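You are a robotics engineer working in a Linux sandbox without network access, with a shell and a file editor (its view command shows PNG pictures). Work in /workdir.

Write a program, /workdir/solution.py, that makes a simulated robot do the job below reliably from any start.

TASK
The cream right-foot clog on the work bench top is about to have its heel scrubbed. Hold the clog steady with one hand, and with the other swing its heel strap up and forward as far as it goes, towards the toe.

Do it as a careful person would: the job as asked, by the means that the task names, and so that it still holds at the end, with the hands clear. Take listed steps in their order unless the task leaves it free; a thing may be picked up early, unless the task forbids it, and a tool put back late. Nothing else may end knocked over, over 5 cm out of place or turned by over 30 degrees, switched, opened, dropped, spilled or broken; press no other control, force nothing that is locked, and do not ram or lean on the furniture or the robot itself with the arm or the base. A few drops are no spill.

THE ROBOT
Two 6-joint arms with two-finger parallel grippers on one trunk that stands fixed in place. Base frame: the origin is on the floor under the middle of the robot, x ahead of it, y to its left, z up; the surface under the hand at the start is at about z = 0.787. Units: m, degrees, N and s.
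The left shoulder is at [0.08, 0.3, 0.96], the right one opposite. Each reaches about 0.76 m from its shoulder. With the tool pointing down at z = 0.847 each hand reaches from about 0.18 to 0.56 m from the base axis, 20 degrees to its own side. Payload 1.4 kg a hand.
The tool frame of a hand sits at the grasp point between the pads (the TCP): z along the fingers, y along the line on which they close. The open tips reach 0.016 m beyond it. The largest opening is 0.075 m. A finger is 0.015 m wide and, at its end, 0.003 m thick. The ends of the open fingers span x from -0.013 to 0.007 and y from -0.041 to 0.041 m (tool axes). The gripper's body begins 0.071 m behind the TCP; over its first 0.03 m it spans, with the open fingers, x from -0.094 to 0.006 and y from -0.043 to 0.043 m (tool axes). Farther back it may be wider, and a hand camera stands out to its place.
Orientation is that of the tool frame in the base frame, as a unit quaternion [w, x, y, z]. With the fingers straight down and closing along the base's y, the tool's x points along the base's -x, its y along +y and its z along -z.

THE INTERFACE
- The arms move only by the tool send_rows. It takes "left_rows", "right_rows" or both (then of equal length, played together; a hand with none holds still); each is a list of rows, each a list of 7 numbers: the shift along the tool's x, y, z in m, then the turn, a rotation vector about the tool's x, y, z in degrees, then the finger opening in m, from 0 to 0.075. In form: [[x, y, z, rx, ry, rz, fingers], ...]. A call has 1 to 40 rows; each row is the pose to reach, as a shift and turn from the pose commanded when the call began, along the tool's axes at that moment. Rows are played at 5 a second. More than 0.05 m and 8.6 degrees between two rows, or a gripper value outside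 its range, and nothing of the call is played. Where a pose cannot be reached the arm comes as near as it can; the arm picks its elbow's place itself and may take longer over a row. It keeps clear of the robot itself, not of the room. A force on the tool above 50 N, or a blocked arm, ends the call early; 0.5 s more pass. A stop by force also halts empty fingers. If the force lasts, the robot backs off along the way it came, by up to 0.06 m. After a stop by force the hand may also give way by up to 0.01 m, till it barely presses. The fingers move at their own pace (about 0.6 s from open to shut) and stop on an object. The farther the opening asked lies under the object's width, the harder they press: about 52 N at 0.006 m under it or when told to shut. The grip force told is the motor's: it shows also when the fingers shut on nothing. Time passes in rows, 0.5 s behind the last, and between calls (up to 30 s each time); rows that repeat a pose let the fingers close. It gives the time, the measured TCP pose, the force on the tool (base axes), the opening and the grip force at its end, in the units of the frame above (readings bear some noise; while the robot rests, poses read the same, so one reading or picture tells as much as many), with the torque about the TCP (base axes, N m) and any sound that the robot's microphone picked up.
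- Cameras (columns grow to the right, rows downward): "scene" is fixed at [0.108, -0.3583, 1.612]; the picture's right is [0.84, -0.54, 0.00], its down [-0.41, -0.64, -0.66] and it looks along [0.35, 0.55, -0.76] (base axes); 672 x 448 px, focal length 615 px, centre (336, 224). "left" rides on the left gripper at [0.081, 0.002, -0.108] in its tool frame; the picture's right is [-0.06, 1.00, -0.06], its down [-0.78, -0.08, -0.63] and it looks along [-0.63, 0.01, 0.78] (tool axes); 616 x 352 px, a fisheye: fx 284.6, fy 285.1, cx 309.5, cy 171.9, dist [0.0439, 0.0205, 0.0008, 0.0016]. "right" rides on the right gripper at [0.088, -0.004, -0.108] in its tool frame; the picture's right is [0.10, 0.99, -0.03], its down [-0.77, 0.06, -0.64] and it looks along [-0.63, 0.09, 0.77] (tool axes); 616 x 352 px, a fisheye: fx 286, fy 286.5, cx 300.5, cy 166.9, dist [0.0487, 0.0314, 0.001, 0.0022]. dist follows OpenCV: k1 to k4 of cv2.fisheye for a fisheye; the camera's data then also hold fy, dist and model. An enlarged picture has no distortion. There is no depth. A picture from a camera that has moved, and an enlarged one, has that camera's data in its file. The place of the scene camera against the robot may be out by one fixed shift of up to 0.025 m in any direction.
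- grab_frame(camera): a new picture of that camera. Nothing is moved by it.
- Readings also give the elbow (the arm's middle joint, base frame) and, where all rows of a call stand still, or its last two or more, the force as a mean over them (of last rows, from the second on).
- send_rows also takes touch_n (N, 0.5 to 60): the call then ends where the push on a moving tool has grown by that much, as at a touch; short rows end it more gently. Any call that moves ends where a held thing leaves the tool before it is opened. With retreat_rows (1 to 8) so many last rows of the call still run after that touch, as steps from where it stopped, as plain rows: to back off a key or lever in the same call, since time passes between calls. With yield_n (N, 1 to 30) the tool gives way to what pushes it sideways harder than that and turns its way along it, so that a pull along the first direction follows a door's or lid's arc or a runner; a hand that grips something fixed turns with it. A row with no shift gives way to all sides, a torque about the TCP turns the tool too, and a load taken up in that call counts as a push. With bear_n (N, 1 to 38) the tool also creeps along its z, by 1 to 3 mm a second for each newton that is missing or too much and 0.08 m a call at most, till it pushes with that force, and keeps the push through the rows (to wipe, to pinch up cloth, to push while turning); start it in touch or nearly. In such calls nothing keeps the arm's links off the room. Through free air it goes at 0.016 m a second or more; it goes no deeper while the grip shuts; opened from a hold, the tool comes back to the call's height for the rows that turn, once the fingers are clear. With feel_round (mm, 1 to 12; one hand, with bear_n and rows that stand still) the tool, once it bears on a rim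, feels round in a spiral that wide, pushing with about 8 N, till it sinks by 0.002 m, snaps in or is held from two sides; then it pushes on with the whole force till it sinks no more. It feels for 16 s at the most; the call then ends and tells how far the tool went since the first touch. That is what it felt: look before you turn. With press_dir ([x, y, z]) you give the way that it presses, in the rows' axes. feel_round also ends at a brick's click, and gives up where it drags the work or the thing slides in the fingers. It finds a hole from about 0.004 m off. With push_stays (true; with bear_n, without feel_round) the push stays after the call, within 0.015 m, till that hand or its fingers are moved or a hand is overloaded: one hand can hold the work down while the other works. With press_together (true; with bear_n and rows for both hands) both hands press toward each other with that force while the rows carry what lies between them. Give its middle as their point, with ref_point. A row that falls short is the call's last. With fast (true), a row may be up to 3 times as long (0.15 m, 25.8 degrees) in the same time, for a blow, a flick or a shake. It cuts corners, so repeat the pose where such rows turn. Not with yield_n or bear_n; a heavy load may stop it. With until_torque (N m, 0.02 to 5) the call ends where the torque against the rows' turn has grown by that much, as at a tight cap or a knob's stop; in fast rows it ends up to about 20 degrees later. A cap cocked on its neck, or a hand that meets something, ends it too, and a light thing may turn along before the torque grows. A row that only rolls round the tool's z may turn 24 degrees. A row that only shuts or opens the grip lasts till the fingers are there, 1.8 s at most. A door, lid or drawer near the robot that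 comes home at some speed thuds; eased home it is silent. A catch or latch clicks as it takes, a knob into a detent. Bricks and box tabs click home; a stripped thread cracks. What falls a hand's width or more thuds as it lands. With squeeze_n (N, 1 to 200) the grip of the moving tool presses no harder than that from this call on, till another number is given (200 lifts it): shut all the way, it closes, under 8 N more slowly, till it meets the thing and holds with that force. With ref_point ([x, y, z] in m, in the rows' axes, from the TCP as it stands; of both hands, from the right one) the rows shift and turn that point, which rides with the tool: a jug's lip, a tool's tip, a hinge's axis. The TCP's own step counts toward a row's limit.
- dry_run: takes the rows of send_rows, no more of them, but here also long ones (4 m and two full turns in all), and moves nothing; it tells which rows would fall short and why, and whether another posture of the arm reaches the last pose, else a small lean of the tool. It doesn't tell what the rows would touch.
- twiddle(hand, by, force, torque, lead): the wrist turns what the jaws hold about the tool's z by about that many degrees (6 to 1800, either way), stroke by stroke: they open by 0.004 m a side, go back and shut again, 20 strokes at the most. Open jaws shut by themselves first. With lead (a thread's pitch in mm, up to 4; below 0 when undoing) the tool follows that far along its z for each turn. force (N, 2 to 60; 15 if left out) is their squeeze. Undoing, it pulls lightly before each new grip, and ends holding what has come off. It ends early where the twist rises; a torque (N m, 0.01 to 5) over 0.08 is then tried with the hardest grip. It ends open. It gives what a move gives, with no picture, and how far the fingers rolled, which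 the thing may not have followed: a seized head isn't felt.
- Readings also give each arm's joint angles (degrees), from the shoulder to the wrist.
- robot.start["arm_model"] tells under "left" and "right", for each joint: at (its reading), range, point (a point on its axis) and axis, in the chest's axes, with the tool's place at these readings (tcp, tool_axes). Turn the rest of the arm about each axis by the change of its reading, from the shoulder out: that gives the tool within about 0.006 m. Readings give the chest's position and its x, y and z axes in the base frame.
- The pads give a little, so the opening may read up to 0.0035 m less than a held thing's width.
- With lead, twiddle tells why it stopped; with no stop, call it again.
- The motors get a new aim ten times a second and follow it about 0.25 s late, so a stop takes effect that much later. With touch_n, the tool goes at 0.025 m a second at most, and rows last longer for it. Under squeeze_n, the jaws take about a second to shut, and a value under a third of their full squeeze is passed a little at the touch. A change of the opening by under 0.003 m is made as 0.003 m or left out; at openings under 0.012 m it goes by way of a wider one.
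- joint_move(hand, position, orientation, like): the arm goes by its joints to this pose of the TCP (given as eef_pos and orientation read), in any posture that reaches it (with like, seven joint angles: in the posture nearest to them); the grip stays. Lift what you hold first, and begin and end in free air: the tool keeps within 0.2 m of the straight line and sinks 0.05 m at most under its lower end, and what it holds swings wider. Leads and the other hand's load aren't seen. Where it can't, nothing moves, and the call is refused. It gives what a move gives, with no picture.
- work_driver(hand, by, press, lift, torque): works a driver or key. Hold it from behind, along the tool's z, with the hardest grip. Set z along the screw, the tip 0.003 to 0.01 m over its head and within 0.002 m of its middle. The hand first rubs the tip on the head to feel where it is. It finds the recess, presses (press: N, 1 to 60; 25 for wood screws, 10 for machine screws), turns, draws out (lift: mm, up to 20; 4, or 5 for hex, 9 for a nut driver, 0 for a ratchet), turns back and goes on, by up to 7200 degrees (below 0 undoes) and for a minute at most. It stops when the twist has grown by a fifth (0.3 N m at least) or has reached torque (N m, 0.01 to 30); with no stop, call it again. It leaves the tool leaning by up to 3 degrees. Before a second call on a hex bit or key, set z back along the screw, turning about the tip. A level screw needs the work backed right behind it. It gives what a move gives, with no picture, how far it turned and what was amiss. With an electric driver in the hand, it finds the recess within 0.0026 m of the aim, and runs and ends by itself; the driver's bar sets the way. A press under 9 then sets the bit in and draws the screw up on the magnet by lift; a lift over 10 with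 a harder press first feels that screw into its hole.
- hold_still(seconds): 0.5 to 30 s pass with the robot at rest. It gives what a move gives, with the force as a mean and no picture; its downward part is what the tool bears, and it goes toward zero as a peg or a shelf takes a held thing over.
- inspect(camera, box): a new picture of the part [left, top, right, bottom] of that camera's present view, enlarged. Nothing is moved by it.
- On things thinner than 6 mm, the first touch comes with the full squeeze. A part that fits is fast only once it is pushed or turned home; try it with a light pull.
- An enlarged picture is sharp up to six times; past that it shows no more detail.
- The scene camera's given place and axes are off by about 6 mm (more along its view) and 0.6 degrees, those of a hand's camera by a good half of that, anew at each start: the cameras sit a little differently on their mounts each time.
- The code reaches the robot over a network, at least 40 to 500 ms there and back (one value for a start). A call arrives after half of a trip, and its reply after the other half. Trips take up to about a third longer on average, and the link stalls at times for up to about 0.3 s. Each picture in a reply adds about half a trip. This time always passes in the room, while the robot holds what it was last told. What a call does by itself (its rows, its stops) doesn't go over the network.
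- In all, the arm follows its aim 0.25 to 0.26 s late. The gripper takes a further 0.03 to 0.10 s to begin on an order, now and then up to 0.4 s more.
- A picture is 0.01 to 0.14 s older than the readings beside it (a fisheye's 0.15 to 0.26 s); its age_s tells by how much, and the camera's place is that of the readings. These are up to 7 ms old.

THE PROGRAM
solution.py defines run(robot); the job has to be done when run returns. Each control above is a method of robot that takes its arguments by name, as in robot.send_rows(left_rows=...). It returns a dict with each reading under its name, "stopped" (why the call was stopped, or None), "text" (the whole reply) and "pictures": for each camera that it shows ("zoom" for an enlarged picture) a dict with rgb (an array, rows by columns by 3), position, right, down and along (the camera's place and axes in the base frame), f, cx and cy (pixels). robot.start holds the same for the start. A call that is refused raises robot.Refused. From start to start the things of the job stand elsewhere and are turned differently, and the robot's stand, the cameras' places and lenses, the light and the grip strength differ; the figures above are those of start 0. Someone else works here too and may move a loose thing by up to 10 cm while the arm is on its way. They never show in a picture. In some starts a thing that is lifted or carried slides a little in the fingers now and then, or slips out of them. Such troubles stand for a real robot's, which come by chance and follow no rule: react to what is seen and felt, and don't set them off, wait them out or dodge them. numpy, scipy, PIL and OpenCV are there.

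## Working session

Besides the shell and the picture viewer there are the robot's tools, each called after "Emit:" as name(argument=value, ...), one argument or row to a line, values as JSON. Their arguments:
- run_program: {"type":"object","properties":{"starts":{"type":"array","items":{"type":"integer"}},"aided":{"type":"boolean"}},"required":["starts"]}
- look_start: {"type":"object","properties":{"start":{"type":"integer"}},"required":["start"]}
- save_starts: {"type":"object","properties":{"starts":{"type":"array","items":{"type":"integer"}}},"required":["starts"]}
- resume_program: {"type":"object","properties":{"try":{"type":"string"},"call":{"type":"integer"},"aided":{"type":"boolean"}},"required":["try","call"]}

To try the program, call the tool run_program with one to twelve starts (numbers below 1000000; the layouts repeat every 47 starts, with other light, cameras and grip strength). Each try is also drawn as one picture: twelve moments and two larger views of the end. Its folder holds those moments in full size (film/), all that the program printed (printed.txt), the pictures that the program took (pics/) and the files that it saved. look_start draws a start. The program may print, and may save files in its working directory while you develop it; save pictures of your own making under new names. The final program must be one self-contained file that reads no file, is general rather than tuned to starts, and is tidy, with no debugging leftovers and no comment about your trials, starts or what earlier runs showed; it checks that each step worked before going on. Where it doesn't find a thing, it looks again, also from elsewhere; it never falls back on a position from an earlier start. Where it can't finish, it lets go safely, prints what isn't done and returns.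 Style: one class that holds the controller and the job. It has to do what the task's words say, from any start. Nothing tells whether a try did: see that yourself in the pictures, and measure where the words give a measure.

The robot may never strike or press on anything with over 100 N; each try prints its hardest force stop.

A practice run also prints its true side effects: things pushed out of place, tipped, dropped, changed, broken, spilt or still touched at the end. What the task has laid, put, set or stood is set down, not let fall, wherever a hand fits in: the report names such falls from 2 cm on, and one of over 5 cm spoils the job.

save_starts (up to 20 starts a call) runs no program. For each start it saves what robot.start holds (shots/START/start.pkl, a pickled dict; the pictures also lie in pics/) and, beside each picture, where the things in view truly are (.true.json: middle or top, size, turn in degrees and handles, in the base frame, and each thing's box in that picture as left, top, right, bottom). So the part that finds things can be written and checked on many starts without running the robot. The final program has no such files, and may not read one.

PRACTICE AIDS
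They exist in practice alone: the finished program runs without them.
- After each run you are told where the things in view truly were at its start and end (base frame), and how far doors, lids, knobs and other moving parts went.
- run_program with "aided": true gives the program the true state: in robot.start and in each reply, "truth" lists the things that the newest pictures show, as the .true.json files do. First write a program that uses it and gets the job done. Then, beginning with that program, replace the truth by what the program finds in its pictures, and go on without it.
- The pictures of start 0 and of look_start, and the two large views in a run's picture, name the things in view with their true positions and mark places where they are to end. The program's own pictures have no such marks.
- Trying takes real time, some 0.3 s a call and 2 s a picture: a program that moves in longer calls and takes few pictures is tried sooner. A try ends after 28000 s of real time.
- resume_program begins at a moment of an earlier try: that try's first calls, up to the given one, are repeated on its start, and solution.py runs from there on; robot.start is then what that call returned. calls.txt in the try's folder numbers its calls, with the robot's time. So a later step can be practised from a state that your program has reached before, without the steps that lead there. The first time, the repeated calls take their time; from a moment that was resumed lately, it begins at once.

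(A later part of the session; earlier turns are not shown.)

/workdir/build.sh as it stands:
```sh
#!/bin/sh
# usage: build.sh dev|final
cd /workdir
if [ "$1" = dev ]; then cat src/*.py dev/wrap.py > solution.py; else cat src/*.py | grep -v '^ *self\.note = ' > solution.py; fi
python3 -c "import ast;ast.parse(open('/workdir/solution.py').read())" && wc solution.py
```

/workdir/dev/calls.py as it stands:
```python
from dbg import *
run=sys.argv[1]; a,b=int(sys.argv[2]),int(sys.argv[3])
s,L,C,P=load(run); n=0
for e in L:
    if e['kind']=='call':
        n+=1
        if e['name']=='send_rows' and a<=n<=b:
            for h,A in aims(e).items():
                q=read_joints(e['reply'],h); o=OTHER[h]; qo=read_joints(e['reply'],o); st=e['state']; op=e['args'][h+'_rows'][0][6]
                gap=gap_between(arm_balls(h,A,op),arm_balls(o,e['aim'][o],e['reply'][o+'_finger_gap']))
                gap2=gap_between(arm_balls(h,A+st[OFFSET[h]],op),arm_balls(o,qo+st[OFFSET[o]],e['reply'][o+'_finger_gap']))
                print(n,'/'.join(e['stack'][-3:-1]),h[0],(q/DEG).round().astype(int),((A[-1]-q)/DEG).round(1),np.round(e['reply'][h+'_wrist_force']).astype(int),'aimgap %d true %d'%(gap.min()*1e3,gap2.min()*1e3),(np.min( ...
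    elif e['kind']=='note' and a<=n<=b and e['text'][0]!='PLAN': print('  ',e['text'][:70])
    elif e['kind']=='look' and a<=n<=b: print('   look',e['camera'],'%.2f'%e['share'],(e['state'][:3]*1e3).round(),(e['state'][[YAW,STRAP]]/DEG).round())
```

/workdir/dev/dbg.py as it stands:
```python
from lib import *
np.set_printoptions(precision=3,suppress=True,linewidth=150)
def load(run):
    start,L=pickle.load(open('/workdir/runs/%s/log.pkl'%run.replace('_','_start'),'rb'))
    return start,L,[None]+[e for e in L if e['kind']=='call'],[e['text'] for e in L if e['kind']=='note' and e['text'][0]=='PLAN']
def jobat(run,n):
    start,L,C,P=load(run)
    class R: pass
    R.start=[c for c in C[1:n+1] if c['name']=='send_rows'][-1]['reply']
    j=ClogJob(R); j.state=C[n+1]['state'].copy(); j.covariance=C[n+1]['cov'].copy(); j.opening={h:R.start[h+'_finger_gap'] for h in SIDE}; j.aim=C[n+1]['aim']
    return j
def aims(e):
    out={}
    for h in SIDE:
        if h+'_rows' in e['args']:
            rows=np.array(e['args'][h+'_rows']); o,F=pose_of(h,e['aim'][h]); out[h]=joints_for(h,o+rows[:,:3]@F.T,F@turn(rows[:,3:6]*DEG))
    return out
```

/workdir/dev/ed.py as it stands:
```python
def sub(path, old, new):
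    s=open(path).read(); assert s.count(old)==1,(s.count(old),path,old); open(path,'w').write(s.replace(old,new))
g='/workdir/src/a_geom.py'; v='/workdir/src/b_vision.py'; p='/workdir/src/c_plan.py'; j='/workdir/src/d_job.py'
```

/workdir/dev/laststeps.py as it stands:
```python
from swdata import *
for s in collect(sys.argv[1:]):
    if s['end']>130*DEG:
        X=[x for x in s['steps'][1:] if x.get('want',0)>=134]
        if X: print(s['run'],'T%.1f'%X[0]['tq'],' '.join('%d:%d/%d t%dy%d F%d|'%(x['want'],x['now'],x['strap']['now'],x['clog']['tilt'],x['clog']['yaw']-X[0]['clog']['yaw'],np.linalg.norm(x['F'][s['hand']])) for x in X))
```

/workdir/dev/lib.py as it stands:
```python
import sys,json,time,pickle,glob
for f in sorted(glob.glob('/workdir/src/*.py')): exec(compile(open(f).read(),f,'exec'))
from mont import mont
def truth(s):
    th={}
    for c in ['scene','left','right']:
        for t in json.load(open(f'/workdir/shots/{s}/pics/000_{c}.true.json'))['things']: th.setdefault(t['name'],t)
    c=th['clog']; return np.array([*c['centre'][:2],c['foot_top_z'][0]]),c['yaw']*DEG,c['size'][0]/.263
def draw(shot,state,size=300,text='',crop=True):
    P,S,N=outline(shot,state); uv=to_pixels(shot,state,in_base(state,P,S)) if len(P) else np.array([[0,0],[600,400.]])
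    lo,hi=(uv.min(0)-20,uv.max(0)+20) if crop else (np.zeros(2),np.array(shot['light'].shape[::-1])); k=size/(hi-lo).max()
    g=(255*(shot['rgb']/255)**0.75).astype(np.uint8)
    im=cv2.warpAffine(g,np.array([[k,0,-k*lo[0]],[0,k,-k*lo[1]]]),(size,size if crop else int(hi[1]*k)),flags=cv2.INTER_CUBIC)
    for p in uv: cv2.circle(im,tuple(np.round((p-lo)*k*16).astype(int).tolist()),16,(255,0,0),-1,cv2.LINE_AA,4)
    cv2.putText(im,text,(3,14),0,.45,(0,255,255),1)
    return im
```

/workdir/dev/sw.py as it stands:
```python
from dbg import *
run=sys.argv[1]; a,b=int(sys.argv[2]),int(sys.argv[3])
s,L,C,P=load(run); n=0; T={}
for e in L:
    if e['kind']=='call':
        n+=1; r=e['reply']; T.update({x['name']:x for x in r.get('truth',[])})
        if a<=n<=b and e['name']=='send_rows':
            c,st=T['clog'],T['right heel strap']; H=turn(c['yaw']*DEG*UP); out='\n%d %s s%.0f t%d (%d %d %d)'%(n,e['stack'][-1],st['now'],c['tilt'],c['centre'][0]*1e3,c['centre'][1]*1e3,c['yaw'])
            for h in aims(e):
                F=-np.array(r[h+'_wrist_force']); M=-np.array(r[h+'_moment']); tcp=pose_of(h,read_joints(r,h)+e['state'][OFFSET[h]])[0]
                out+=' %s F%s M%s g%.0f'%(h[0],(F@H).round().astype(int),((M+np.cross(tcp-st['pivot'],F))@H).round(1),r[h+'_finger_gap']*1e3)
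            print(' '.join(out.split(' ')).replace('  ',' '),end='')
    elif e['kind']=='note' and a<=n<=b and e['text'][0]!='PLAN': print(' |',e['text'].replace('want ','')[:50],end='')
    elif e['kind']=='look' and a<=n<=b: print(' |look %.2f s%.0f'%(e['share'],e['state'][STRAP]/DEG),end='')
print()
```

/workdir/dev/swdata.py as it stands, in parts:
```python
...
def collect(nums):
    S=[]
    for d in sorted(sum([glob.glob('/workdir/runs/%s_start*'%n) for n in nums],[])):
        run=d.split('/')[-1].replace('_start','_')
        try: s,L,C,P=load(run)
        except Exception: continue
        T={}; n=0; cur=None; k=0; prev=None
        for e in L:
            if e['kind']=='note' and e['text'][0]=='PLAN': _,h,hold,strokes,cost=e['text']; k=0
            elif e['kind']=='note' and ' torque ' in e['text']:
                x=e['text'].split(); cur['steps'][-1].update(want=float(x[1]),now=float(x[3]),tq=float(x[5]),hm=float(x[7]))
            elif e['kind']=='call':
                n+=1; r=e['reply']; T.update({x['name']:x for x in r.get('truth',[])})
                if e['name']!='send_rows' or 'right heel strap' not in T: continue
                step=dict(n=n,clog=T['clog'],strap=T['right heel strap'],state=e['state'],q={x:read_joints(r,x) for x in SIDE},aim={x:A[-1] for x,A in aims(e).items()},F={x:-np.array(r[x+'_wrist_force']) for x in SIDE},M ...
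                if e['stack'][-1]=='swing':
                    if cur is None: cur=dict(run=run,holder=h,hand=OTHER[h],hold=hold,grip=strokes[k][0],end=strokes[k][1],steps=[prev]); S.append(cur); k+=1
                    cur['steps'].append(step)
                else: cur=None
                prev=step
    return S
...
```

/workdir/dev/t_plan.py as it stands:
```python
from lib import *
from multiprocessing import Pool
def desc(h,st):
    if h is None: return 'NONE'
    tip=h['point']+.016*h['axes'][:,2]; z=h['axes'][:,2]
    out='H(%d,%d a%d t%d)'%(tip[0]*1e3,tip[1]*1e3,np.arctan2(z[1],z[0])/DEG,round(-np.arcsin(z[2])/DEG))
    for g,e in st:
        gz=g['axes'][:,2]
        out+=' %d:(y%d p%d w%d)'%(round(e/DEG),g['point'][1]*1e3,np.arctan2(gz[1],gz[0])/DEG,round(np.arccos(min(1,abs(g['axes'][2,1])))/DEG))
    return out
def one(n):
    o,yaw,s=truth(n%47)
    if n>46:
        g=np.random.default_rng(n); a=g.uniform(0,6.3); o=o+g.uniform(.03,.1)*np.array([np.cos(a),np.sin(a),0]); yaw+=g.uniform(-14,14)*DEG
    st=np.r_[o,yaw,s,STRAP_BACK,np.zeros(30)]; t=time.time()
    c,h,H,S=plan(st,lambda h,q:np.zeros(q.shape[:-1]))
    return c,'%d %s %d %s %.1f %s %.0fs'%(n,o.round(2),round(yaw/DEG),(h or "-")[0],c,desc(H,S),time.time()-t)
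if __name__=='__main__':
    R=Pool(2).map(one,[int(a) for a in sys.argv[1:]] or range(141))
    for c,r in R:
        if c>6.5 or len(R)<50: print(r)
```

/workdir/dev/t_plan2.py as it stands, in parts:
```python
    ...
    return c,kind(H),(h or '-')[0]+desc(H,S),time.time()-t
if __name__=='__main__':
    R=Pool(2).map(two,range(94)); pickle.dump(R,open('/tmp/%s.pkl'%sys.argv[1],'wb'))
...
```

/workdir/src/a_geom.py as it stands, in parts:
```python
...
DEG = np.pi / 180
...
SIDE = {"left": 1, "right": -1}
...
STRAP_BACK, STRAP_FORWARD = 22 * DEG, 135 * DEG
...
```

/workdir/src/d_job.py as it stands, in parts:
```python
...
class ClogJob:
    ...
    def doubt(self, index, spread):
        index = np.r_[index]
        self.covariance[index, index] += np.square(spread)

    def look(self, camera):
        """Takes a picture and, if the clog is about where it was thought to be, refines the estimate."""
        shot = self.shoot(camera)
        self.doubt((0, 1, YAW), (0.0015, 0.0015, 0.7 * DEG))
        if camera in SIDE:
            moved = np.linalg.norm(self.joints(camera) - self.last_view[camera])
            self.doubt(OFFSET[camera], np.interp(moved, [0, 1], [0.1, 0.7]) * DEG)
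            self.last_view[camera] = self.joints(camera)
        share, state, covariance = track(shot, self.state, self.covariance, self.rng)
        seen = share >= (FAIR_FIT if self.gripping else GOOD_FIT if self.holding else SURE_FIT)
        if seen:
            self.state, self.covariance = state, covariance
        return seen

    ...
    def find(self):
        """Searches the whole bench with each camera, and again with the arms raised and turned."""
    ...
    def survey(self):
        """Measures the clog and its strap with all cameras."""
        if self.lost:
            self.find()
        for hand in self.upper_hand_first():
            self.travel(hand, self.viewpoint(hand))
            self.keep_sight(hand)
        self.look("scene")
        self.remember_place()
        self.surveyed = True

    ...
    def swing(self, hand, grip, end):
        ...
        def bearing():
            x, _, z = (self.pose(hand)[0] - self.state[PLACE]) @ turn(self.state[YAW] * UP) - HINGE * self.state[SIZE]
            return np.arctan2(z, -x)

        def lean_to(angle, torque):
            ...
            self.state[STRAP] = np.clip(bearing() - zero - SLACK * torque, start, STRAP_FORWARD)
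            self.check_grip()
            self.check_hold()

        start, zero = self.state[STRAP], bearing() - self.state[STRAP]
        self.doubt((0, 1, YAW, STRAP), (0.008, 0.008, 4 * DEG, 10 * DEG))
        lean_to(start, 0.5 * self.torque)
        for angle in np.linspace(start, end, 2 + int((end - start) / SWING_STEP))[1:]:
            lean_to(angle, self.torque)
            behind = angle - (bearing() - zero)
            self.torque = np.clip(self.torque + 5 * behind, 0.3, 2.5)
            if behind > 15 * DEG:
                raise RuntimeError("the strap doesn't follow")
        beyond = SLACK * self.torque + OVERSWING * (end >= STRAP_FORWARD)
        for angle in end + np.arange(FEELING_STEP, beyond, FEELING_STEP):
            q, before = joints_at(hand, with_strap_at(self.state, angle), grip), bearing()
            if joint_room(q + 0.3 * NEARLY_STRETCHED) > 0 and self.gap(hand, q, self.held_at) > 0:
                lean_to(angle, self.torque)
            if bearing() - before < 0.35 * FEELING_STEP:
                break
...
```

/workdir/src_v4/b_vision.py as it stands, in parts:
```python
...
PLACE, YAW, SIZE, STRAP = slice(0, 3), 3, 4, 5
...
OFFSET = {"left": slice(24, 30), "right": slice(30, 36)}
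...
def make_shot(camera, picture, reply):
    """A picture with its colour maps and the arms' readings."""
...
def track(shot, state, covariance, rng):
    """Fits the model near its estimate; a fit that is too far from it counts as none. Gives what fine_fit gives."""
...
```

```bash
cd /workdir && export OMP_NUM_THREADS=1 OPENBLAS_NUM_THREADS=1 && rm -rf src_v5; cp -r src src_v5; LIM=1000 python3 dev/sum.py $(ls -dv runs/044_*); cd dev; python3 laststeps.py 044
```

```text
102: l 8.2 H(4,0 a-160 t35) 80:(y34 p-74 w0) [s79 tilt2 mv2 yw1 tq2.0 F13 g19-21] r 4.2 H(-105,0 a-72 t26) 135:(y21 p-44 w0) [s135 tilt7 mv4 yw3 tq2.0 F15 g20-21] <97 off [3]> <99 off [3]> | fit0.71 T2.5 est134 true135 n99 158s
2012: r 5.5 H(4,0 a180 t50) 80:(y-40 p83 w0) [s78 tilt0 mv2 yw2 tq2.2 F14 g20-22] l 3.9 H(-100,0 a100 t30) 120:(y-38 p48 w30) 135:(y-32 p23 w10) (73 set_fingers MOVED 11 6) [s123 tilt4 mv4 yw2 tq1.4 F15 g19-20] [s135 tilt1 mv3 yw4 tq1.9 F15 g21-21] (104 set_fingers MOVED 4 0) (107 ease MOVED 4 1) <113 off [8]> <115 off [8]> | fit0.77 T2.5 est133 true135 n115 206s
2013: l 7.6 H(4,0 a160 t50) 36:(y37 p-97 w10) 80:(y38 p-77 w20) [s39 tilt0 mv1 yw1 tq1.7 F13 g19-19] [s77 tilt0 mv2 yw2 tq1.8 F13 g18-19] (59 back_off MOVED 5 -2) r 4.3 H(-100,0 a-100 t40) 106:(y-41 p73 w30) 135:(y-29 p74 w10) [s108 tilt3 mv1 yw1 tq1.5 F21 g17-18] [s135 tilt2 mv2 yw2 tq1.6 F14 g19-19] <128 off [12]> <130 off [12]> | fit0.73 T2.5 est148 true135 n130 200s
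2051: r 11.7 H(4,0 a180 t35) 65:(y-42 p94 w30) 80:(y-43 p82 w10) [s62 tilt1 mv1 yw1 tq2.2 F12 g17-18] [s80 tilt0 mv0 yw1 tq2.0 F11 g20-20] l 4.5 H(-86,0 a100 t30) 108:(y34 p-85 w20) 135:(y27 p-79 w0) (69 travel MOVED 85 3) (70 BADLOOK right 0.16) <70 clog isn't seen where it was> l 1.7 H(-86,0 a100 t30) 122:(y34 p-74 w10) 135:(y25 p-49 w10) [s122 tilt0 mv1 yw0 tq1.8 F14 g21-21] [s135 tilt0 mv0 yw0 tq1.8 F14 g22-22] <134 off [80, 0]> <136 off [80, 0]> | fit0.74 T1.8 est134 true135 n136 222s
2052: l 3.2 H(4,0 a-59 t65) 80:(y-34 p18 w20) [s80 tilt0 mv1 yw2 tq1.5 F13 g22-22] r 1.0 H(-100,0 a0 t80) 135:(y29 p-59 w0) [s135 tilt0 mv0 yw0 tq1.3 F10 g22-22] <95 off [2]> <97 off [2]> | fit0.66 T1.0 est134 true135 n97 161s
2053: r 8.8 H(4,0 a20 t50) 55:(y38 p-77 w0) (11 glide MOVED 55 -10) (12 BADLOOK right 0.05) <12 clog isn't seen where it was> - 50.0 NONE <20 DRAG 0 [10. 53.] r x-104 c0.3> (32 glide MOVED 46 -1) [s22 tilt1 mv0 yw0 tq0.0 F1 g22-22] r 10.9 H(-111,-4 a20 t18) 80:(y33 p-84 w0) [s76 tilt1 mv2 yw1 tq2.1 F15 g20-20] l 7.5 H(-112,4 a-55 t26) 90:(y37 p-34 w0) 105:(y35 p-54 w10) 135:(y27 p-81 w20) [s93 tilt0 mv1 yw1 tq1.7 F13 g20-20] [s108 tilt1 mv1 yw0 tq1.8 F13 g20-20] [s135 tilt1 mv1 yw0 tq1.9 F19 g20-20] <152 out of reach, approached as far as arm can: row 4 (row 4: ar> <157 off [7, 49]> <159 off [7, 49]> | fit0.68 T1.9 est134 true135 n159 281s
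2054: r 2.7 H(4,0 a59 t65) 80:(y38 p-77 w10) [s78 tilt0 mv0 yw0 tq0.8 F12 g21-21] r 1.1 H(-100,0 a20 t60) 135:(y27 p-79 w10) [s134 tilt2 mv3 yw1 tq1.0 F17 g22-22] <89 off [3]> <91 off [3]> | fit0.55 T0.6 est134 true134 n91 142s
2055: l 4.4 H(4,0 a180 t50) 80:(y36 p-44 w0) <19 left hand doesn't get to its place> l 5.0 H(4,0 a160 t50) 80:(y36 p-44 w0) [s79 tilt0 mv2 yw2 tq0.6 F9 g21-22] l 3.3 H(44,0 a160 t20) 135:(y30 p-39 w10) [s135 tilt0 mv1 yw1 tq0.6 F14 g22-22] <111 off [4]> <113 off [4]> | fit0.69 T0.3 est135 true135 n113 184s
2056: r 2.8 H(4,0 a140 t35) 80:(y-42 p43 w0) [s83 tilt0 mv0 yw0 tq0.3 F9 g20-20] (47 BADLOOK right 0.64) <47 clog isn't seen where it was> (50 BADLOOK right 0.28) <50 clog isn't seen where it was> (51 BADLOOK search scene 0.37) l 1.0 H(-100,0 a40 t70) 135:(y-31 p34 w0) (68 hold_down MOVED 7 0) [s135 tilt1 mv2 yw1 tq0.3 F11 g22-22] <97 off [5]> <99 off [5]> | fit0.64 T0.9 est134 true135 n99 190s
2057: l 3.7 H(3,0 a-120 t50) 55:(y-38 p39 w10) (12 glide MOVED 52 -1) (13 BADLOOK left 0.05) <13 clog isn't seen where it was> r 5.9 H(-113,0 a35 t18) 64:(y36 p-44 w0) 135:(y28 p-69 w10) [s63 tilt1 mv1 yw1 tq0.3 F6 g19-19] [s135 tilt0 mv2 yw2 tq0.5 F15 g19-20] <85 off [47, 5]> <87 off [47, 5]> | fit0.59 T0.3 est136 true135 n87 148s
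044_102 T2.5 135:134/126 t1y0 F12| 138:138/130 t1y0 F14| 142:141/133 t0y-1 F13| 146:142/135 t0y-1 F15| 149:143/135 t0y-1 F15|
044_2012 T2.3 135:138/134 t0y0 F10| 138:140/135 t0y-1 F11| 142:142/135 t0y-3 F14| 146:142/135 t1y-4 F15|
044_2013 T2.3 135:137/131 t0y0 F12| 138:140/134 t0y0 F11| 142:142/135 t0y0 F14|
044_2051 T1.8 135:135/131 t0y0 F11| 138:138/135 t0y0 F11| 142:139/135 t0y0 F14|
044_2052 T0.4 135:136/132 t0y0 F10| 138:139/135 t0y0 F10| 142:140/135 t0y0 F10|
044_2053 T1.7 135:135/135 t0y0 F15| 138:135/135 t1y0 F19|
044_2054 T0.3 135:137/133 t2y0 F17|
044_2055 T0.3 135:140/135 t0y0 F10| 138:140/135 t0y0 F14|
044_2056 T0.3 135:136/135 t0y0 F11| 138:137/135 t0y0 F11|
044_2057 T0.3 135:137/135 t0y0 F11| 138:137/135 t0y0 F15|
```

```bash
cd /workdir && export OMP_NUM_THREADS=1 OPENBLAS_NUM_THREADS=1 && cat dev/looks.py; python3 dev/looks.py 044_2013:121,125,127,128 044_2056:45,47,50,51; cd dev; python3 sw.py 044_2013 117 130 | cut -c1-150 | sed 's/M\[[^]]*\]//g'; python3 sw.py 044_2056 38 70 | sed 's/[FM]\[[^]]*\]//g' | cut -c1-130; python3 calls.py 044_2054 77 79 | cut -c1-140
```

```text
# python3 dev/looks.py run:call,call ...  -> pics/m.png
from lib import *
ims=[]
for a in sys.argv[1:]:
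    run,calls=a.split(':'); calls=[int(c) for c in calls.split(',')]
    start,L=pickle.load(open('runs/%s/log.pkl'%run.replace('_','_start'),'rb')); reply=start; n=0
    for e in L:
        if e['kind']=='call':
            n+=1; r=e['reply']
            if e['name'] in('grab_frame','inspect'):
                c=e['args']['camera']
                if n in calls: shot=make_shot(c,r['pictures'].get(c) or r['pictures']['zoom'],reply)
            elif e['name']!='dry_run': reply=r
        elif e['kind']=='look' and n in calls: ims.append(draw(shot,e['fit'],400,'%s %d %s %.2f'%(run,n,e['camera'],e['share']),False)[:230])
mont(ims,'pics/m.png',3)

117 swing s135 t0 (549 -143 162) l F[ 3  2 -14]  g19 r F[ -7 -1 -22]  g0 | 142 now 142 torque 2.1 holder 5
118 ease s135 t0 (549 -143 162) l F[-3 1 -1]  g19 r F[ 1 0 -9]  g0
119 set_fingers s135 t0 (549 -143 162) l F[-2 1 -1]  g42
120 move s135 t0 (549 -143 162) l F[ 7 -1 7]  g42 |look 0.87 s148
122 ease s135 t0 (549 -143 162) l F[ 0 -1 1]  g42 r F[-1 0 -1]  g0
123 move s135 t0 (549 -143 162) r F[5 1 2]  g0
124 move s135 t0 (549 -143 162) r F[ 1 -1 1]  g0 |look 0.84 s148
126 move s135 t0 (549 -143 162) l F[2 0 2]  g42 |look 0.77 s148 |look 0.96 s148 | off [12]
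129 move s135 t0 (549 -143 162) r F[ 1 1 -1]  g0
130 move s135 t0 (549 -143 162) l F[ 0 -1 3]  g42 | off [12]

38 swing s79 t0 (608 -32 -68) l   g20 r   g0 | 80 now 78 torque 1.1 holder 15
39 swing s83 t0 (608 -32 -68) l   g20 r   g0 | 84 now 82 torque 1.3 holder 15
40 ease s84 t0 (608 -32 -68) l   g20 r   g0
41 set_fingers s84 t0 (608 -32 -68) l   g43
42 move s84 t0 (608 -32 -68) l   g43 |look 0.84 s89
44 ease s84 t0 (608 -32 -68) l   g43 r   g0
45 move s84 t0 (608 -32 -68) r   g0
46 move s84 t0 (608 -32 -68) r   g0 |look 0.64 s89 | SETBACK the clog isn't seen where it was |look 0.92 s89
49 move s84 t0 (608 -32 -68) r   g0 |look 0.28 s89 | SETBACK the clog isn't seen where it was |look 0.37 s89 |look 0.74 s90
53 move s84 t0 (608 -32 -68) l   g43 |look 0.90 s89
55 move s84 t0 (608 -32 -68) r   g0 |look 0.68 s88 |look 0.98 s88
58 move s84 t0 (608 -32 -68) l   g0 |look 0.79 s88 |look 0.84 s88
61 move s84 t0 (608 -32 -68) l   g0 |look 0.80 s87
63 move s84 t0 (608 -32 -68) l   g0 |look 0.78 s87
65 move s84 t0 (608 -32 -68) l   g0 |look 0.69 s87 | miss 1
67 move s84 t0 (608 -32 -68) l   g0
68 hold_down s84 t3 (606 -29 -68) l   g0 | rest [-5. -0. -3.]
69 move s84 t3 (606 -29 -68) r   g42 |look 0.64 s87
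77 guarded/attempt l [-27  75  51  -7 -61  -5] [ 0.5  2.6 -0.4  3.3  2.  -0.3] [-8  4  6] aimgap 141 true 134 [29 -2  0]
77 guarded/attempt r [ 18  33 137 -17  -1  85] [-0.   5.1  2.8 12.5 -3.3 -1.4] [-1  0 20] aimgap 127 true 132 [-26  69 102]
   want 128 now 130 torque 0.3 holder 9
78 guarded/attempt l [-26  83  36   2 -63  -9] [ 0.4  2.8 -0.6  3.3  2.3 -0.4] [-15   7   8] aimgap 150 true 140 [28 -3  2]
78 guarded/attempt r [ 18  33 137 -17  -1  86] [-0.   5.1  2.8 12.4 -3.3 -1.5] [-2  1 19] aimgap 136 true 141 [-26  69 102]
   want 135 now 137 torque 0.3 holder 9
79 release_strap/guarded l [-26  83  35   2 -64  -9] [ 0.1 -0.4  0.5  0.1  0.6  0.2] [-2  0 -1] aimgap 143 true 139 [32 -2 -4]
79 release_strap/guarded r [ 18  33 137 -18  -1  86] [-0.2  1.8  1.1  5.1 -0.9 -0.5] [-1  0  6] aimgap 141 true 131 [-21   9  85]
```

View /workdir/pics/m.png

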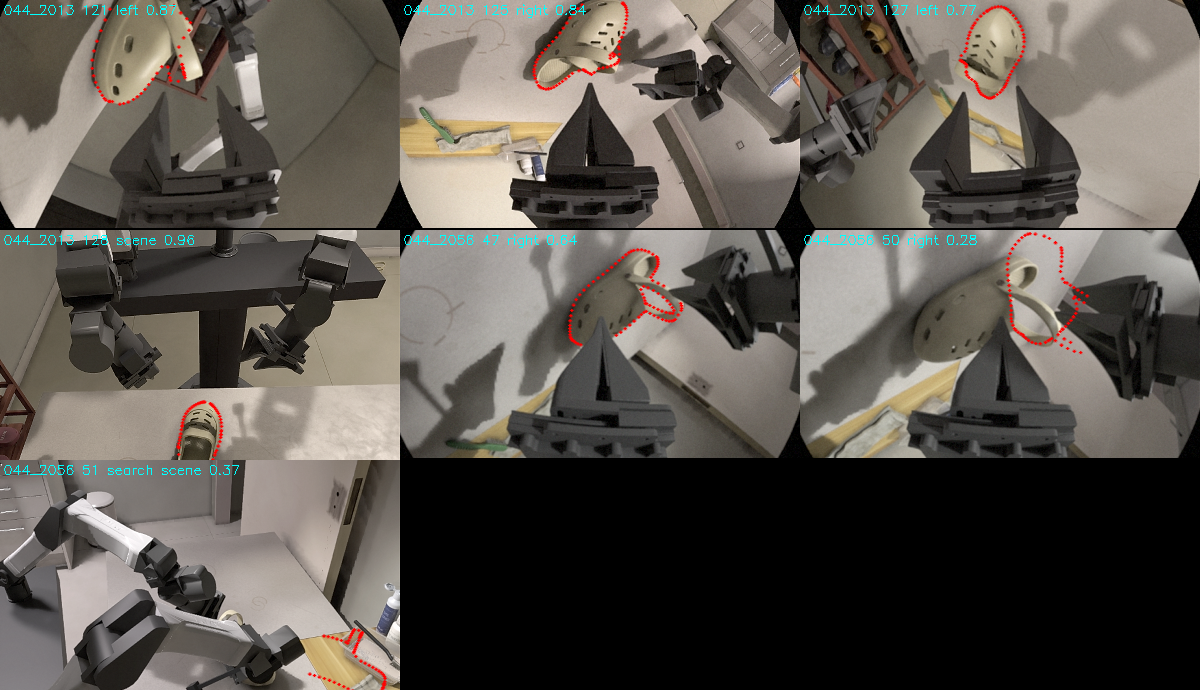

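```bash
cd /workdir/dev && export OMP_NUM_THREADS=1 OPENBLAS_NUM_THREADS=1 && cat > t_survey.py <<'E'
from dbg import *
from multiprocessing import Pool
VAR=[(0,0),(6,0),(6,1),(8,2)]
def one(d):
    run=d.split('/')[-1].replace('_start','_'); s,L,C,P=load(run); T={}; reply=s; out=[]; cur=None
    for n,e in enumerate(C):
        if not e: continue
        r=e['reply']; T.update({x['name']:x for x in r.get('truth',[])})
        if e['name']=='send_rows': reply=r
        if 'survey' not in e['stack'] or 'find' in e['stack']: cur=None; continue
        if e['name']=='grab_frame':
            c=e['args']['camera']
            if cur is None: cur=dict(state=e['state'],cov=e['cov'],shots=[])
            cur['shots'].append(make_shot(c,r['pictures'][c],reply))
            if c=='scene' and len(cur['shots'])==3 and T['right heel strap']['now']>30:
                res=[]
                for a,b in VAR:
                    st,cov=cur['state'].copy(),cur['cov'].copy(); rng=np.random.default_rng(0); cov[STRAP,STRAP]+=(a*DEG)**2
                    if a: st[STRAP]=min(st[STRAP],STRAP_FORWARD)
                    for sh in cur['shots']:
                        i=np.r_[0,1,YAW,STRAP]; cov[i,i]+=np.square([.0015,.0015,.7*DEG,b*DEG])
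                        if sh['camera'] in SIDE: i=np.r_[OFFSET[sh['camera']]]; cov[i,i]+=(.7*DEG)**2
                        f=track(sh,st,cov,rng)
                        if f[0]>=.6: _,st,cov=f
                    res.append([st[STRAP]/DEG-T['right heel strap']['now'],np.sqrt(cov[STRAP,STRAP])/DEG])
                out.append((run,n,T['right heel strap']['now'],res)); cur=None
    return out
if __name__=='__main__':
    R=sum(Pool(2).map(one,sorted(sum([glob.glob('/workdir/runs/%s_start*'%n) for n in sys.argv[1:]],[]))),[])
    E=np.array([r[3] for r in R]); fw=np.array([r[2]>130 for r in R])
    for name,m in (('fwd',fw),('mid',~fw)):
        for k,v in enumerate(VAR): print(name,m.sum(),v,np.percentile(E[m,k,0],[0,5,25,50,75,95,100]).round(1),'sd',np.percentile(E[m,k,1],[50,100]).round(1),'redo',(E[m,k,1]-E[m,k,0]>4).sum())
E
time python3 t_survey.py 038 039 042 043 044
```

```text
fwd 64 (0, 0) [-2.4 -1.8 -1.3 -0.7  0.1  1.7 12.7] sd [0.5 1. ] redo 0
fwd 64 (6, 0) [-2.1 -1.6 -1.3 -0.8 -0.2  0.4  1. ] sd [0.7 6. ] redo 1
fwd 64 (6, 1) [-2.  -1.7 -0.9 -0.5 -0.2  0.4  0.6] sd [1.1 6.3] redo 1
fwd 64 (8, 2) [-2.3 -1.8 -0.7 -0.3  0.   0.6  0.7] sd [1.5 8.7] redo 2
mid 75 (0, 0) [-2.6 -2.1 -1.2 -0.7  0.1  1.   4.6] sd [0.6 0.9] redo 0
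mid 75 (6, 0) [-2.5 -2.2 -1.2 -0.7 -0.1  0.9  2.2] sd [0.7 1.1] redo 0
mid 75 (6, 1) [-2.4 -1.9 -0.9 -0.5 -0.   0.6  2. ] sd [0.8 1.4] redo 0
mid 75 (8, 2) [-2.1 -1.5 -0.5 -0.2  0.3  1.   1.9] sd [0.9 2.2] redo 0
real	6m36.152s
user	11m59.897s
sys	0m1.091s
```

```bash
cd /workdir/dev && python3 - <<'E'
from ed import *
sub(j,'''        self.doubt((0, 1, YAW), (0.0015, 0.0015, 0.7 * DEG))''','''        self.doubt((0, 1, YAW, STRAP), (0.0015, 0.0015, 0.7 * DEG, 0.7 * DEG))''')
sub(j,'''        if self.lost:
            self.find()
''','''        self.state[STRAP] = min(self.state[STRAP], STRAP_FORWARD)
        self.doubt(STRAP, 5 * DEG)
        if self.lost:
            self.find()
''')
sub(j,'''                lean_to(angle, self.torque)
            if bearing() - before''','''                lean_to(angle, self.torque)
            else:
                self.failures.append((hand, q))
            if bearing() - before''')
E
cd /workdir && ./build.sh dev
```

```text
 1347  8699 70565 solution.py
```

Emit:
run_program(
  starts=[2058,2059,2060,2061,2062,2063,2064,2065,2066,2067,2068,2069],
  aided=true,
)

```text
start 2058: the program ran to its end; ended at 171 s after 94 calls; force stops 0; side effects: none; picture: runs/045_start2058/film.png
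truly, at the start (base frame, m): clog middle [0.479, -0.18, 0.682], turned -81.0 degrees; right heel strap middle [0.466, -0.108, 0.707], turned to 22.0 degrees (shut 8.0, open 135.0)
truly, at the end (base frame, m): clog middle [0.481, -0.179, 0.682], turned -80.0 degrees; right heel strap middle [0.482, -0.196, 0.725], turned to 134.9 degrees (shut 8.0, open 135.0)
truly, parts that move: right heel strap turns from 8 (shut) to 135 (open) degrees: 22 at the start, 22 to 135 on the way, 134.9 at the end; polish drawer slides from 0 (shut) to 314 (open) mm: 0 at the start, 0 to 0 on the way, 0 at the end; brush drawer slides from 0 (shut) to 314 (open) mm: 0 at the start, 0 to 0 on the way, 0 at the end
The heel strap is right forward.

start 2059: the program ran to its end; ended at 204 s after 125 calls; force stops 0; side effects: none; picture: runs/045_start2059/film.png
truly, at the start (base frame, m): clog middle [0.55, -0.067, 0.706], turned -150.0 degrees; right heel strap middle [0.615, -0.027, 0.732], turned to 22.0 degrees (shut 8.0, open 135.0)
truly, at the end (base frame, m): clog middle [0.558, -0.07, 0.706], turned -152.0 degrees; right heel strap middle [0.541, -0.076, 0.751], turned to 135.0 degrees (shut 8.0, open 135.0)
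truly, parts that move: right heel strap turns from 8 (shut) to 135 (open) degrees: 22 at the start, 22 to 135 on the way, 135 at the end; brush drawer slides from 0 (shut) to 331 (open) mm: 60.3 at the start, 60.3 to 60.3 on the way, 60.3 at the end
Setback: the clog isn't seen where it was
Setback: out of reach, approached as far as the arm can: row 5 (row 5: the arm would meet the other arm; short by 0.003 m and 0.0 degrees)
Setback: out of reach, approached as far as the arm can: row 1 (row 1: the arm would meet the other arm; short by 0.005 m and 0.0 degrees)
The heel strap is right forward.

start 2060: the program ran to its end; ended at 164 s after 95 calls; force stops 0; side effects: none; picture: runs/045_start2060/film.png
truly, at the start (base frame, m): clog middle [0.545, -0.131, 0.744], turned 166.0 degrees; right heel strap middle [0.617, -0.147, 0.769], turned to 22.0 degrees (shut 8.0, open 135.0); polish drawer middle [0.567, -0.249, 0.591], slid to 0.0 (shut 0.0, open 0.316)
truly, at the end (base frame, m): clog middle [0.549, -0.13, 0.744], turned 167.0 degrees; right heel strap middle [0.533, -0.125, 0.787], turned to 135.0 degrees (shut 8.0, open 135.0)
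truly, parts that move: right heel strap turns from 8 (shut) to 135 (open) degrees: 22 at the start, 22 to 135 on the way, 135 at the end; polish drawer slides from 0 (shut) to 316 (open) mm: 0 at the start, 0 to 0 on the way, 0 at the end; brush drawer slides from 0 (shut) to 316 (open) mm: 44.4 at the start, 44.4 to 44.4 on the way, 44.4 at the end
The heel strap is right forward.

start 2061: the program ran to its end; ended at 189 s after 106 calls; force stops 0; side effects: none; picture: runs/045_start2061/film.png
truly, at the start (base frame, m): clog middle [0.563, 0.044, 0.785], turned 164.0 degrees; right heel strap middle [0.638, 0.025, 0.811], turned to 22.0 degrees (shut 8.0, open 135.0)
truly, at the end (base frame, m): clog middle [0.565, 0.046, 0.785], turned 164.0 degrees; right heel strap middle [0.549, 0.053, 0.83], turned to 135.0 degrees (shut 8.0, open 135.0)
truly, parts that move: right heel strap turns from 8 (shut) to 135 (open) degrees: 22 at the start, 21.8 to 135 on the way, 135 at the end; polish drawer slides from 0 (shut) to 331 (open) mm: 0 at the start, 0 to 0 on the way, 0 at the end; brush drawer slides from 0 (shut) to 331 (open) mm: 0 at the start, 0 to 0 on the way, 0 at the end
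The heel strap is right forward.

start 2062: the program ran to its end; ended at 205 s after 122 calls; force stops 0; side effects: none; picture: runs/045_start2062/film.png
truly, at the start (base frame, m): clog middle [0.401, 0.07, 0.85], turned -57.0 degrees; right heel strap middle [0.353, 0.138, 0.878], turned to 22.0 degrees (shut 8.0, open 135.0); brush drawer middle [0.519, 0.352, 0.679], slid to 0.0536 (shut 0.0, open 0.358)
truly, at the end (base frame, m): clog middle [0.4, 0.069, 0.85], turned -57.0 degrees; right heel strap middle [0.409, 0.051, 0.899], turned to 135.0 degrees (shut 8.0, open 135.0)
truly, parts that move: right heel strap turns from 8 (shut) to 135 (open) degrees: 22 at the start, 21.6 to 135 on the way, 135 at the end; brush drawer slides from 0 (shut) to 358 (open) mm: 53.6 at the start, 53.6 to 53.6 on the way, 53.6 at the end; polish drawer slides from 0 (shut) to 358 (open) mm: 0 at the start, 0 to 0 on the way, 0 at the end
Setback: out of reach, approached as far as the arm can: row 2 (row 2: the arm would meet the other arm; short by 0.003 m and 0.0 degrees)
The heel strap is right forward.

start 2063: the program ran to its end; ended at 112 s after 73 calls; force stops 0; side effects: none; picture: runs/045_start2063/film.png
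truly, at the start (base frame, m): clog middle [0.694, -0.008, 0.769], turned 37.0 degrees; right heel strap middle [0.63, -0.059, 0.797], turned to 22.0 degrees (shut 8.0, open 135.0)
truly, at the end (base frame, m): clog middle [0.698, -0.008, 0.769], turned 36.0 degrees; right heel strap middle [0.714, 0.002, 0.818], turned to 135.0 degrees (shut 8.0, open 135.0)
truly, parts that move: right heel strap turns from 8 (shut) to 135 (open) degrees: 22 at the start, 22 to 135 on the way, 135 at the end; polish drawer slides from 0 (shut) to 355 (open) mm: 0 at the start, 0 to 0 on the way, 0 at the end
The heel strap is right forward.

start 2064: the program ran to its end; ended at 201 s after 114 calls; force stops 0; side effects: none; picture: runs/045_start2064/film.png
truly, at the start (base frame, m): clog middle [0.535, -0.163, 0.769], turned 43.0 degrees; right heel strap middle [0.481, -0.217, 0.795], turned to 22.0 degrees (shut 8.0, open 135.0)
truly, at the end (base frame, m): clog middle [0.533, -0.161, 0.769], turned 47.0 degrees; right heel strap middle [0.546, -0.149, 0.814], turned to 135.0 degrees (shut 8.0, open 135.0)
truly, parts that move: right heel strap turns from 8 (shut) to 135 (open) degrees: 22 at the start, 22 to 135 on the way, 135 at the end; polish drawer slides from 0 (shut) to 327 (open) mm: 0 at the start, 0 to 0 on the way, 0 at the end
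Setback: out of reach, approached as far as the arm can: row 22 (row 22: the arm would meet the robot's body; short by 0.004 m and 1.0 degrees)
The heel strap is right forward.

start 2065: the program ran to its end; ended at 149 s after 92 calls; force stops 0; side effects: none; picture: runs/045_start2065/film.png
truly, at the start (base frame, m): clog middle [0.394, -0.154, 0.758], turned -75.0 degrees; right heel strap middle [0.373, -0.081, 0.784], turned to 22.0 degrees (shut 8.0, open 135.0); polish drawer middle [0.522, -0.22, 0.603], slid to 0.0 (shut 0.0, open 0.327)
truly, at the end (base frame, m): clog middle [0.394, -0.153, 0.758], turned -75.0 degrees; right heel strap middle [0.396, -0.171, 0.803], turned to 135.0 degrees (shut 8.0, open 135.0)
truly, parts that move: right heel strap turns from 8 (shut) to 135 (open) degrees: 22 at the start, 22 to 135 on the way, 135 at the end; polish drawer slides from 0 (shut) to 327 (open) mm: 0 at the start, 0 to 0 on the way, 0 at the end; brush drawer slides from 0 (shut) to 327 (open) mm: 0 at the start, 0 to 0 on the way, 0 at the end
The heel strap is right forward.

start 2066: the program ran to its end; ended at 170 s after 103 calls; force stops 0; side effects: none; picture: runs/045_start2066/film.png
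truly, at the start (base frame, m): clog middle [0.556, -0.146, 0.731], turned -109.0 degrees; right heel strap middle [0.579, -0.073, 0.757], turned to 22.0 degrees (shut 8.0, open 135.0)
truly, at the end (base frame, m): clog middle [0.521, -0.111, 0.731], turned -116.0 degrees; right heel strap middle [0.512, -0.126, 0.776], turned to 135.0 degrees (shut 8.0, open 135.0)
truly, parts that move: right heel strap turns from 8 (shut) to 135 (open) degrees: 22 at the start, 21.5 to 135 on the way, 135 at the end
Setback: the clog isn't seen where it was
The heel strap is right forward.

start 2067: the program ran to its end; ended at 508 s after 216 calls; force stops 0; side effects: none; picture: runs/045_start2067/film.png
truly, at the start (base frame, m): clog middle [0.43, -0.062, 0.846], turned -138.0 degrees; right heel strap middle [0.491, -0.005, 0.875], turned to 22.0 degrees (shut 8.0, open 135.0)
truly, at the end (base frame, m): clog middle [0.488, -0.141, 0.846], turned -130.0 degrees; right heel strap middle [0.475, -0.154, 0.896], turned to 135.0 degrees (shut 8.0, open 135.0)
truly, parts that move: right heel strap turns from 8 (shut) to 135 (open) degrees: 22 at the start, 22 to 135 on the way, 135 at the end; polish drawer slides from 0 (shut) to 358 (open) mm: 0 at the start, 0 to 0 on the way, 0 at the end
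Setback: the clog isn't seen where it was
Setback: the clog isn't held steady
Setback: out of reach, approached as far as the arm can: row 17 (row 17: the arm would meet the other arm; short by 0.004 m and 1.0 degrees)
Setback: the clog isn't seen where it was
Setback: out of reach, approached as far as the arm can: row 7 (row 7: the arm would meet the other arm; short by 0.004 m and 0.0 degrees)
Setback: out of reach, approached as far as the arm can: row 2 (row 2: the arm would meet the other arm; short by 0.007 m and 0.0 degrees)
The heel strap is right forward.

start 2068: the program ran to its end; ended at 178 s after 110 calls; force stops 0; side effects: none; picture: runs/045_start2068/film.png
truly, at the start (base frame, m): clog middle [0.5, 0.026, 0.836], turned -4.0 degrees; right heel strap middle [0.417, 0.029, 0.865], turned to 22.0 degrees (shut 8.0, open 135.0); shoe brush middle [0.815, -0.256, 0.799], turned 31.0 degrees
truly, at the end (base frame, m): clog middle [0.555, 0.081, 0.836], turned 0.0 degrees; right heel strap middle [0.574, 0.079, 0.886], turned to 135.0 degrees (shut 8.0, open 135.0)
truly, parts that move: right heel strap turns from 8 (shut) to 135 (open) degrees: 22 at the start, 22 to 135 on the way, 135 at the end
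Setback: the clog isn't seen where it was
The heel strap is right forward.

start 2069: the program ran to its end; ended at 725 s after 390 calls; force stops 0; side effects: none; picture: runs/045_start2069/film.png
truly, at the start (base frame, m): clog middle [0.756, -0.116, 0.778], turned -71.0 degrees; right heel strap middle [0.73, -0.047, 0.803], turned to 22.0 degrees (shut 8.0, open 135.0)
truly, at the end (base frame, m): clog middle [0.743, -0.121, 0.778], turned -65.0 degrees; right heel strap middle [0.748, -0.137, 0.822], turned to 134.9 degrees (shut 8.0, open 135.0)
truly, parts that move: right heel strap turns from 8 (shut) to 135 (open) degrees: 22 at the start, 22 to 134.9 on the way, 134.9 at the end; polish drawer slides from 0 (shut) to 318 (open) mm: 0 at the start, 0 to 0 on the way, 0 at the end; brush drawer slides from 0 (shut) to 318 (open) mm: 0 at the start, 0 to 0 on the way, 0 at the end; flip lid turns from 0 (shut) to 175 (open) degrees: 172 at the start, 172 to 172 on the way, 172 at the end
Setback: the clog isn't seen where it was
Setback: the strap isn't between the fingers
Setback: the strap isn't between the fingers
Setback: the strap isn't between the fingers
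Setback: the strap isn't between the fingers
Setback: the clog isn't held steady
Setback: the clog isn't held steady
The heel strap is right forward.
```

```bash
cd /workdir && cat build.sh && wc -l src/* && LIM=1500 python3 dev/sum.py runs/045_start2069 runs/045_start2067
```

```text
#!/bin/sh
# usage: build.sh dev|final
cd /workdir
if [ "$1" = dev ]; then cat src/*.py dev/wrap.py > solution.py; else cat src/*.py | grep -v '^ *self\.note = ' > solution.py; fi
python3 -c "import ast;ast.parse(open('/workdir/solution.py').read())" && wc solution.py
  229 src/a_geom.py
  253 src/b_vision.py
  320 src/c_plan.py
  508 src/d_job.py
 1310 total
2069: l 11.5 H(-113,0 a35 t18) 64:(y-43 p82 w30) 135:(y-29 p64 w10) (8 travel MOVED 95 -1) (9 BADLOOK right 0.17) <9 clog isn't seen where it was> - 50.0 NONE <15 DRAG 0 [-18.  97.] r x-90 c0.9> (28 glide MOVED 85 -2) [s22 tilt0 mv0 yw0 tq0.0 F0 g20-20] l 13.6 H(-109,-7 a40 t18) 64:(y-43 p82 w30) 135:(y-29 p64 w10) (60 set_fingers MOVED 19 -9) [s22 tilt40 mv0 yw0 tq0.0 F0 g6-6] <60 strap isn't between fingers> (61 ease MOVED 4 -2) (62 set_fingers MOVED 15 5) (64 BADLOOK right 0.43) (65 ease MOVED 27 1) r 25.0 H(20,0 a100 t20) 44:(y-37 p59 w10) 55:(y-36 p70 w20) <71 DRAG 0 [-20.  15.] l x-96 c1.0> (84 glide MOVED 26 -1) [s23 tilt0 mv0 yw0 tq0.0 F2 g20-20] l 15.1 H(-109,-7 a40 t18) 64:(y-40 p96 w30) 135:(y-29 p74 w10) [s23 tilt34 mv40 yw22 tq0.2 F6 g5-16] <117 strap isn't between fingers> (119 set_fingers MOVED 7 1) (121 BADLOOK right 0.38) (122 ease MOVED 27 2) <128 PUSH 15 [12. -1.] r x97 c15.9> (139 glide MOVED 10 10) <146 PUSH 15 [12.  2.] r x93 c16.1> (156 glide MOVED 14 12) l 17.2 H(-112,-4 a55 t18) 50:(y-42 p94 w30) 107:(y-41 p73 w20) 135:(y-29 p64 w10) (184 set_fingers MOVED 6 1) [s23 tilt29 mv19 yw10 tq0.9 F8 g9-15] <187 strap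 isn't between fingers> (189 set_fingers MOVED 22 17) l 18.9 H(-109,-7 a40 t18) 36:(y-42 p105 w30) 78:(y-43 p82 w10) 135:(y-29 p74 w10) (220 set_fingers MOVED 26 -14) [s24 tilt45 mv0 yw0 tq0.0 F1 g4-4] <220 strap isn't between fingers> (222 set_fingers MOVED 13 5) (224 BADLOOK right 0.44) (225 ease MOVED 28 1) - 50.0 NONE <231 DRAG 0 [-27.  18.] l | fit0.56 T1.1 est135 true135 n390 725s
2067: (0 BADLOOK search scene 0.38) (3 BADLOOK search scene 0.34) r 3.3 H(4,0 a180 t50) 80:(y-41 p73 w0) (10 travel MOVED 91 21) (11 BADLOOK left 0.06) <11 clog isn't seen where it was> (12 BADLOOK search scene 0.38) <18 PUSH -15 [ 8. -5.] l x-110 c1.8> (28 glide MOVED 14 -12) r 2.4 H(4,0 a180 t50) 80:(y-41 p73 w0) [s23 tilt0 mv2 yw1 tq0.8 F10 g22-22] <58 clog isn't held steady> r 2.4 H(4,0 a180 t50) 80:(y-41 p73 w0) [s82 tilt0 mv1 yw1 tq1.3 F10 g22-22] l 1.3 H(-100,0 a39 t40) 135:(y-34 p69 w0) (126 hold_down MOVED 20 1) (127 travel MOVED 6 1) <131 out of reach, approached as far as arm can: row 17 (row 17: > (132 ease MOVED 22 -1) (133 back_off MOVED 4 0) l 1.4 H(-100,0 a59 t40) 135:(y-30 p54 w0) (151 hold_down MOVED 27 1) (154 BADLOOK right 0.15) <154 clog isn't seen where it was> (155 ease MOVED 12 -3) <157 out of reach, approached as far as arm can: row 7 (row 7: ar> (158 ease MOVED 13 -2) <159 out of reach, approached as far as arm can: row 2 (row 2: ar> r 2.0 H(44,0 a180 t20) 135:(y-36 p80 w10) [s135 tilt0 mv1 yw1 tq1.2 F18 g22-22] <213 off [97, 10]> <216 off [97, 10]> | fit0.71 T1.0 est134 true135 n216 507s
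```

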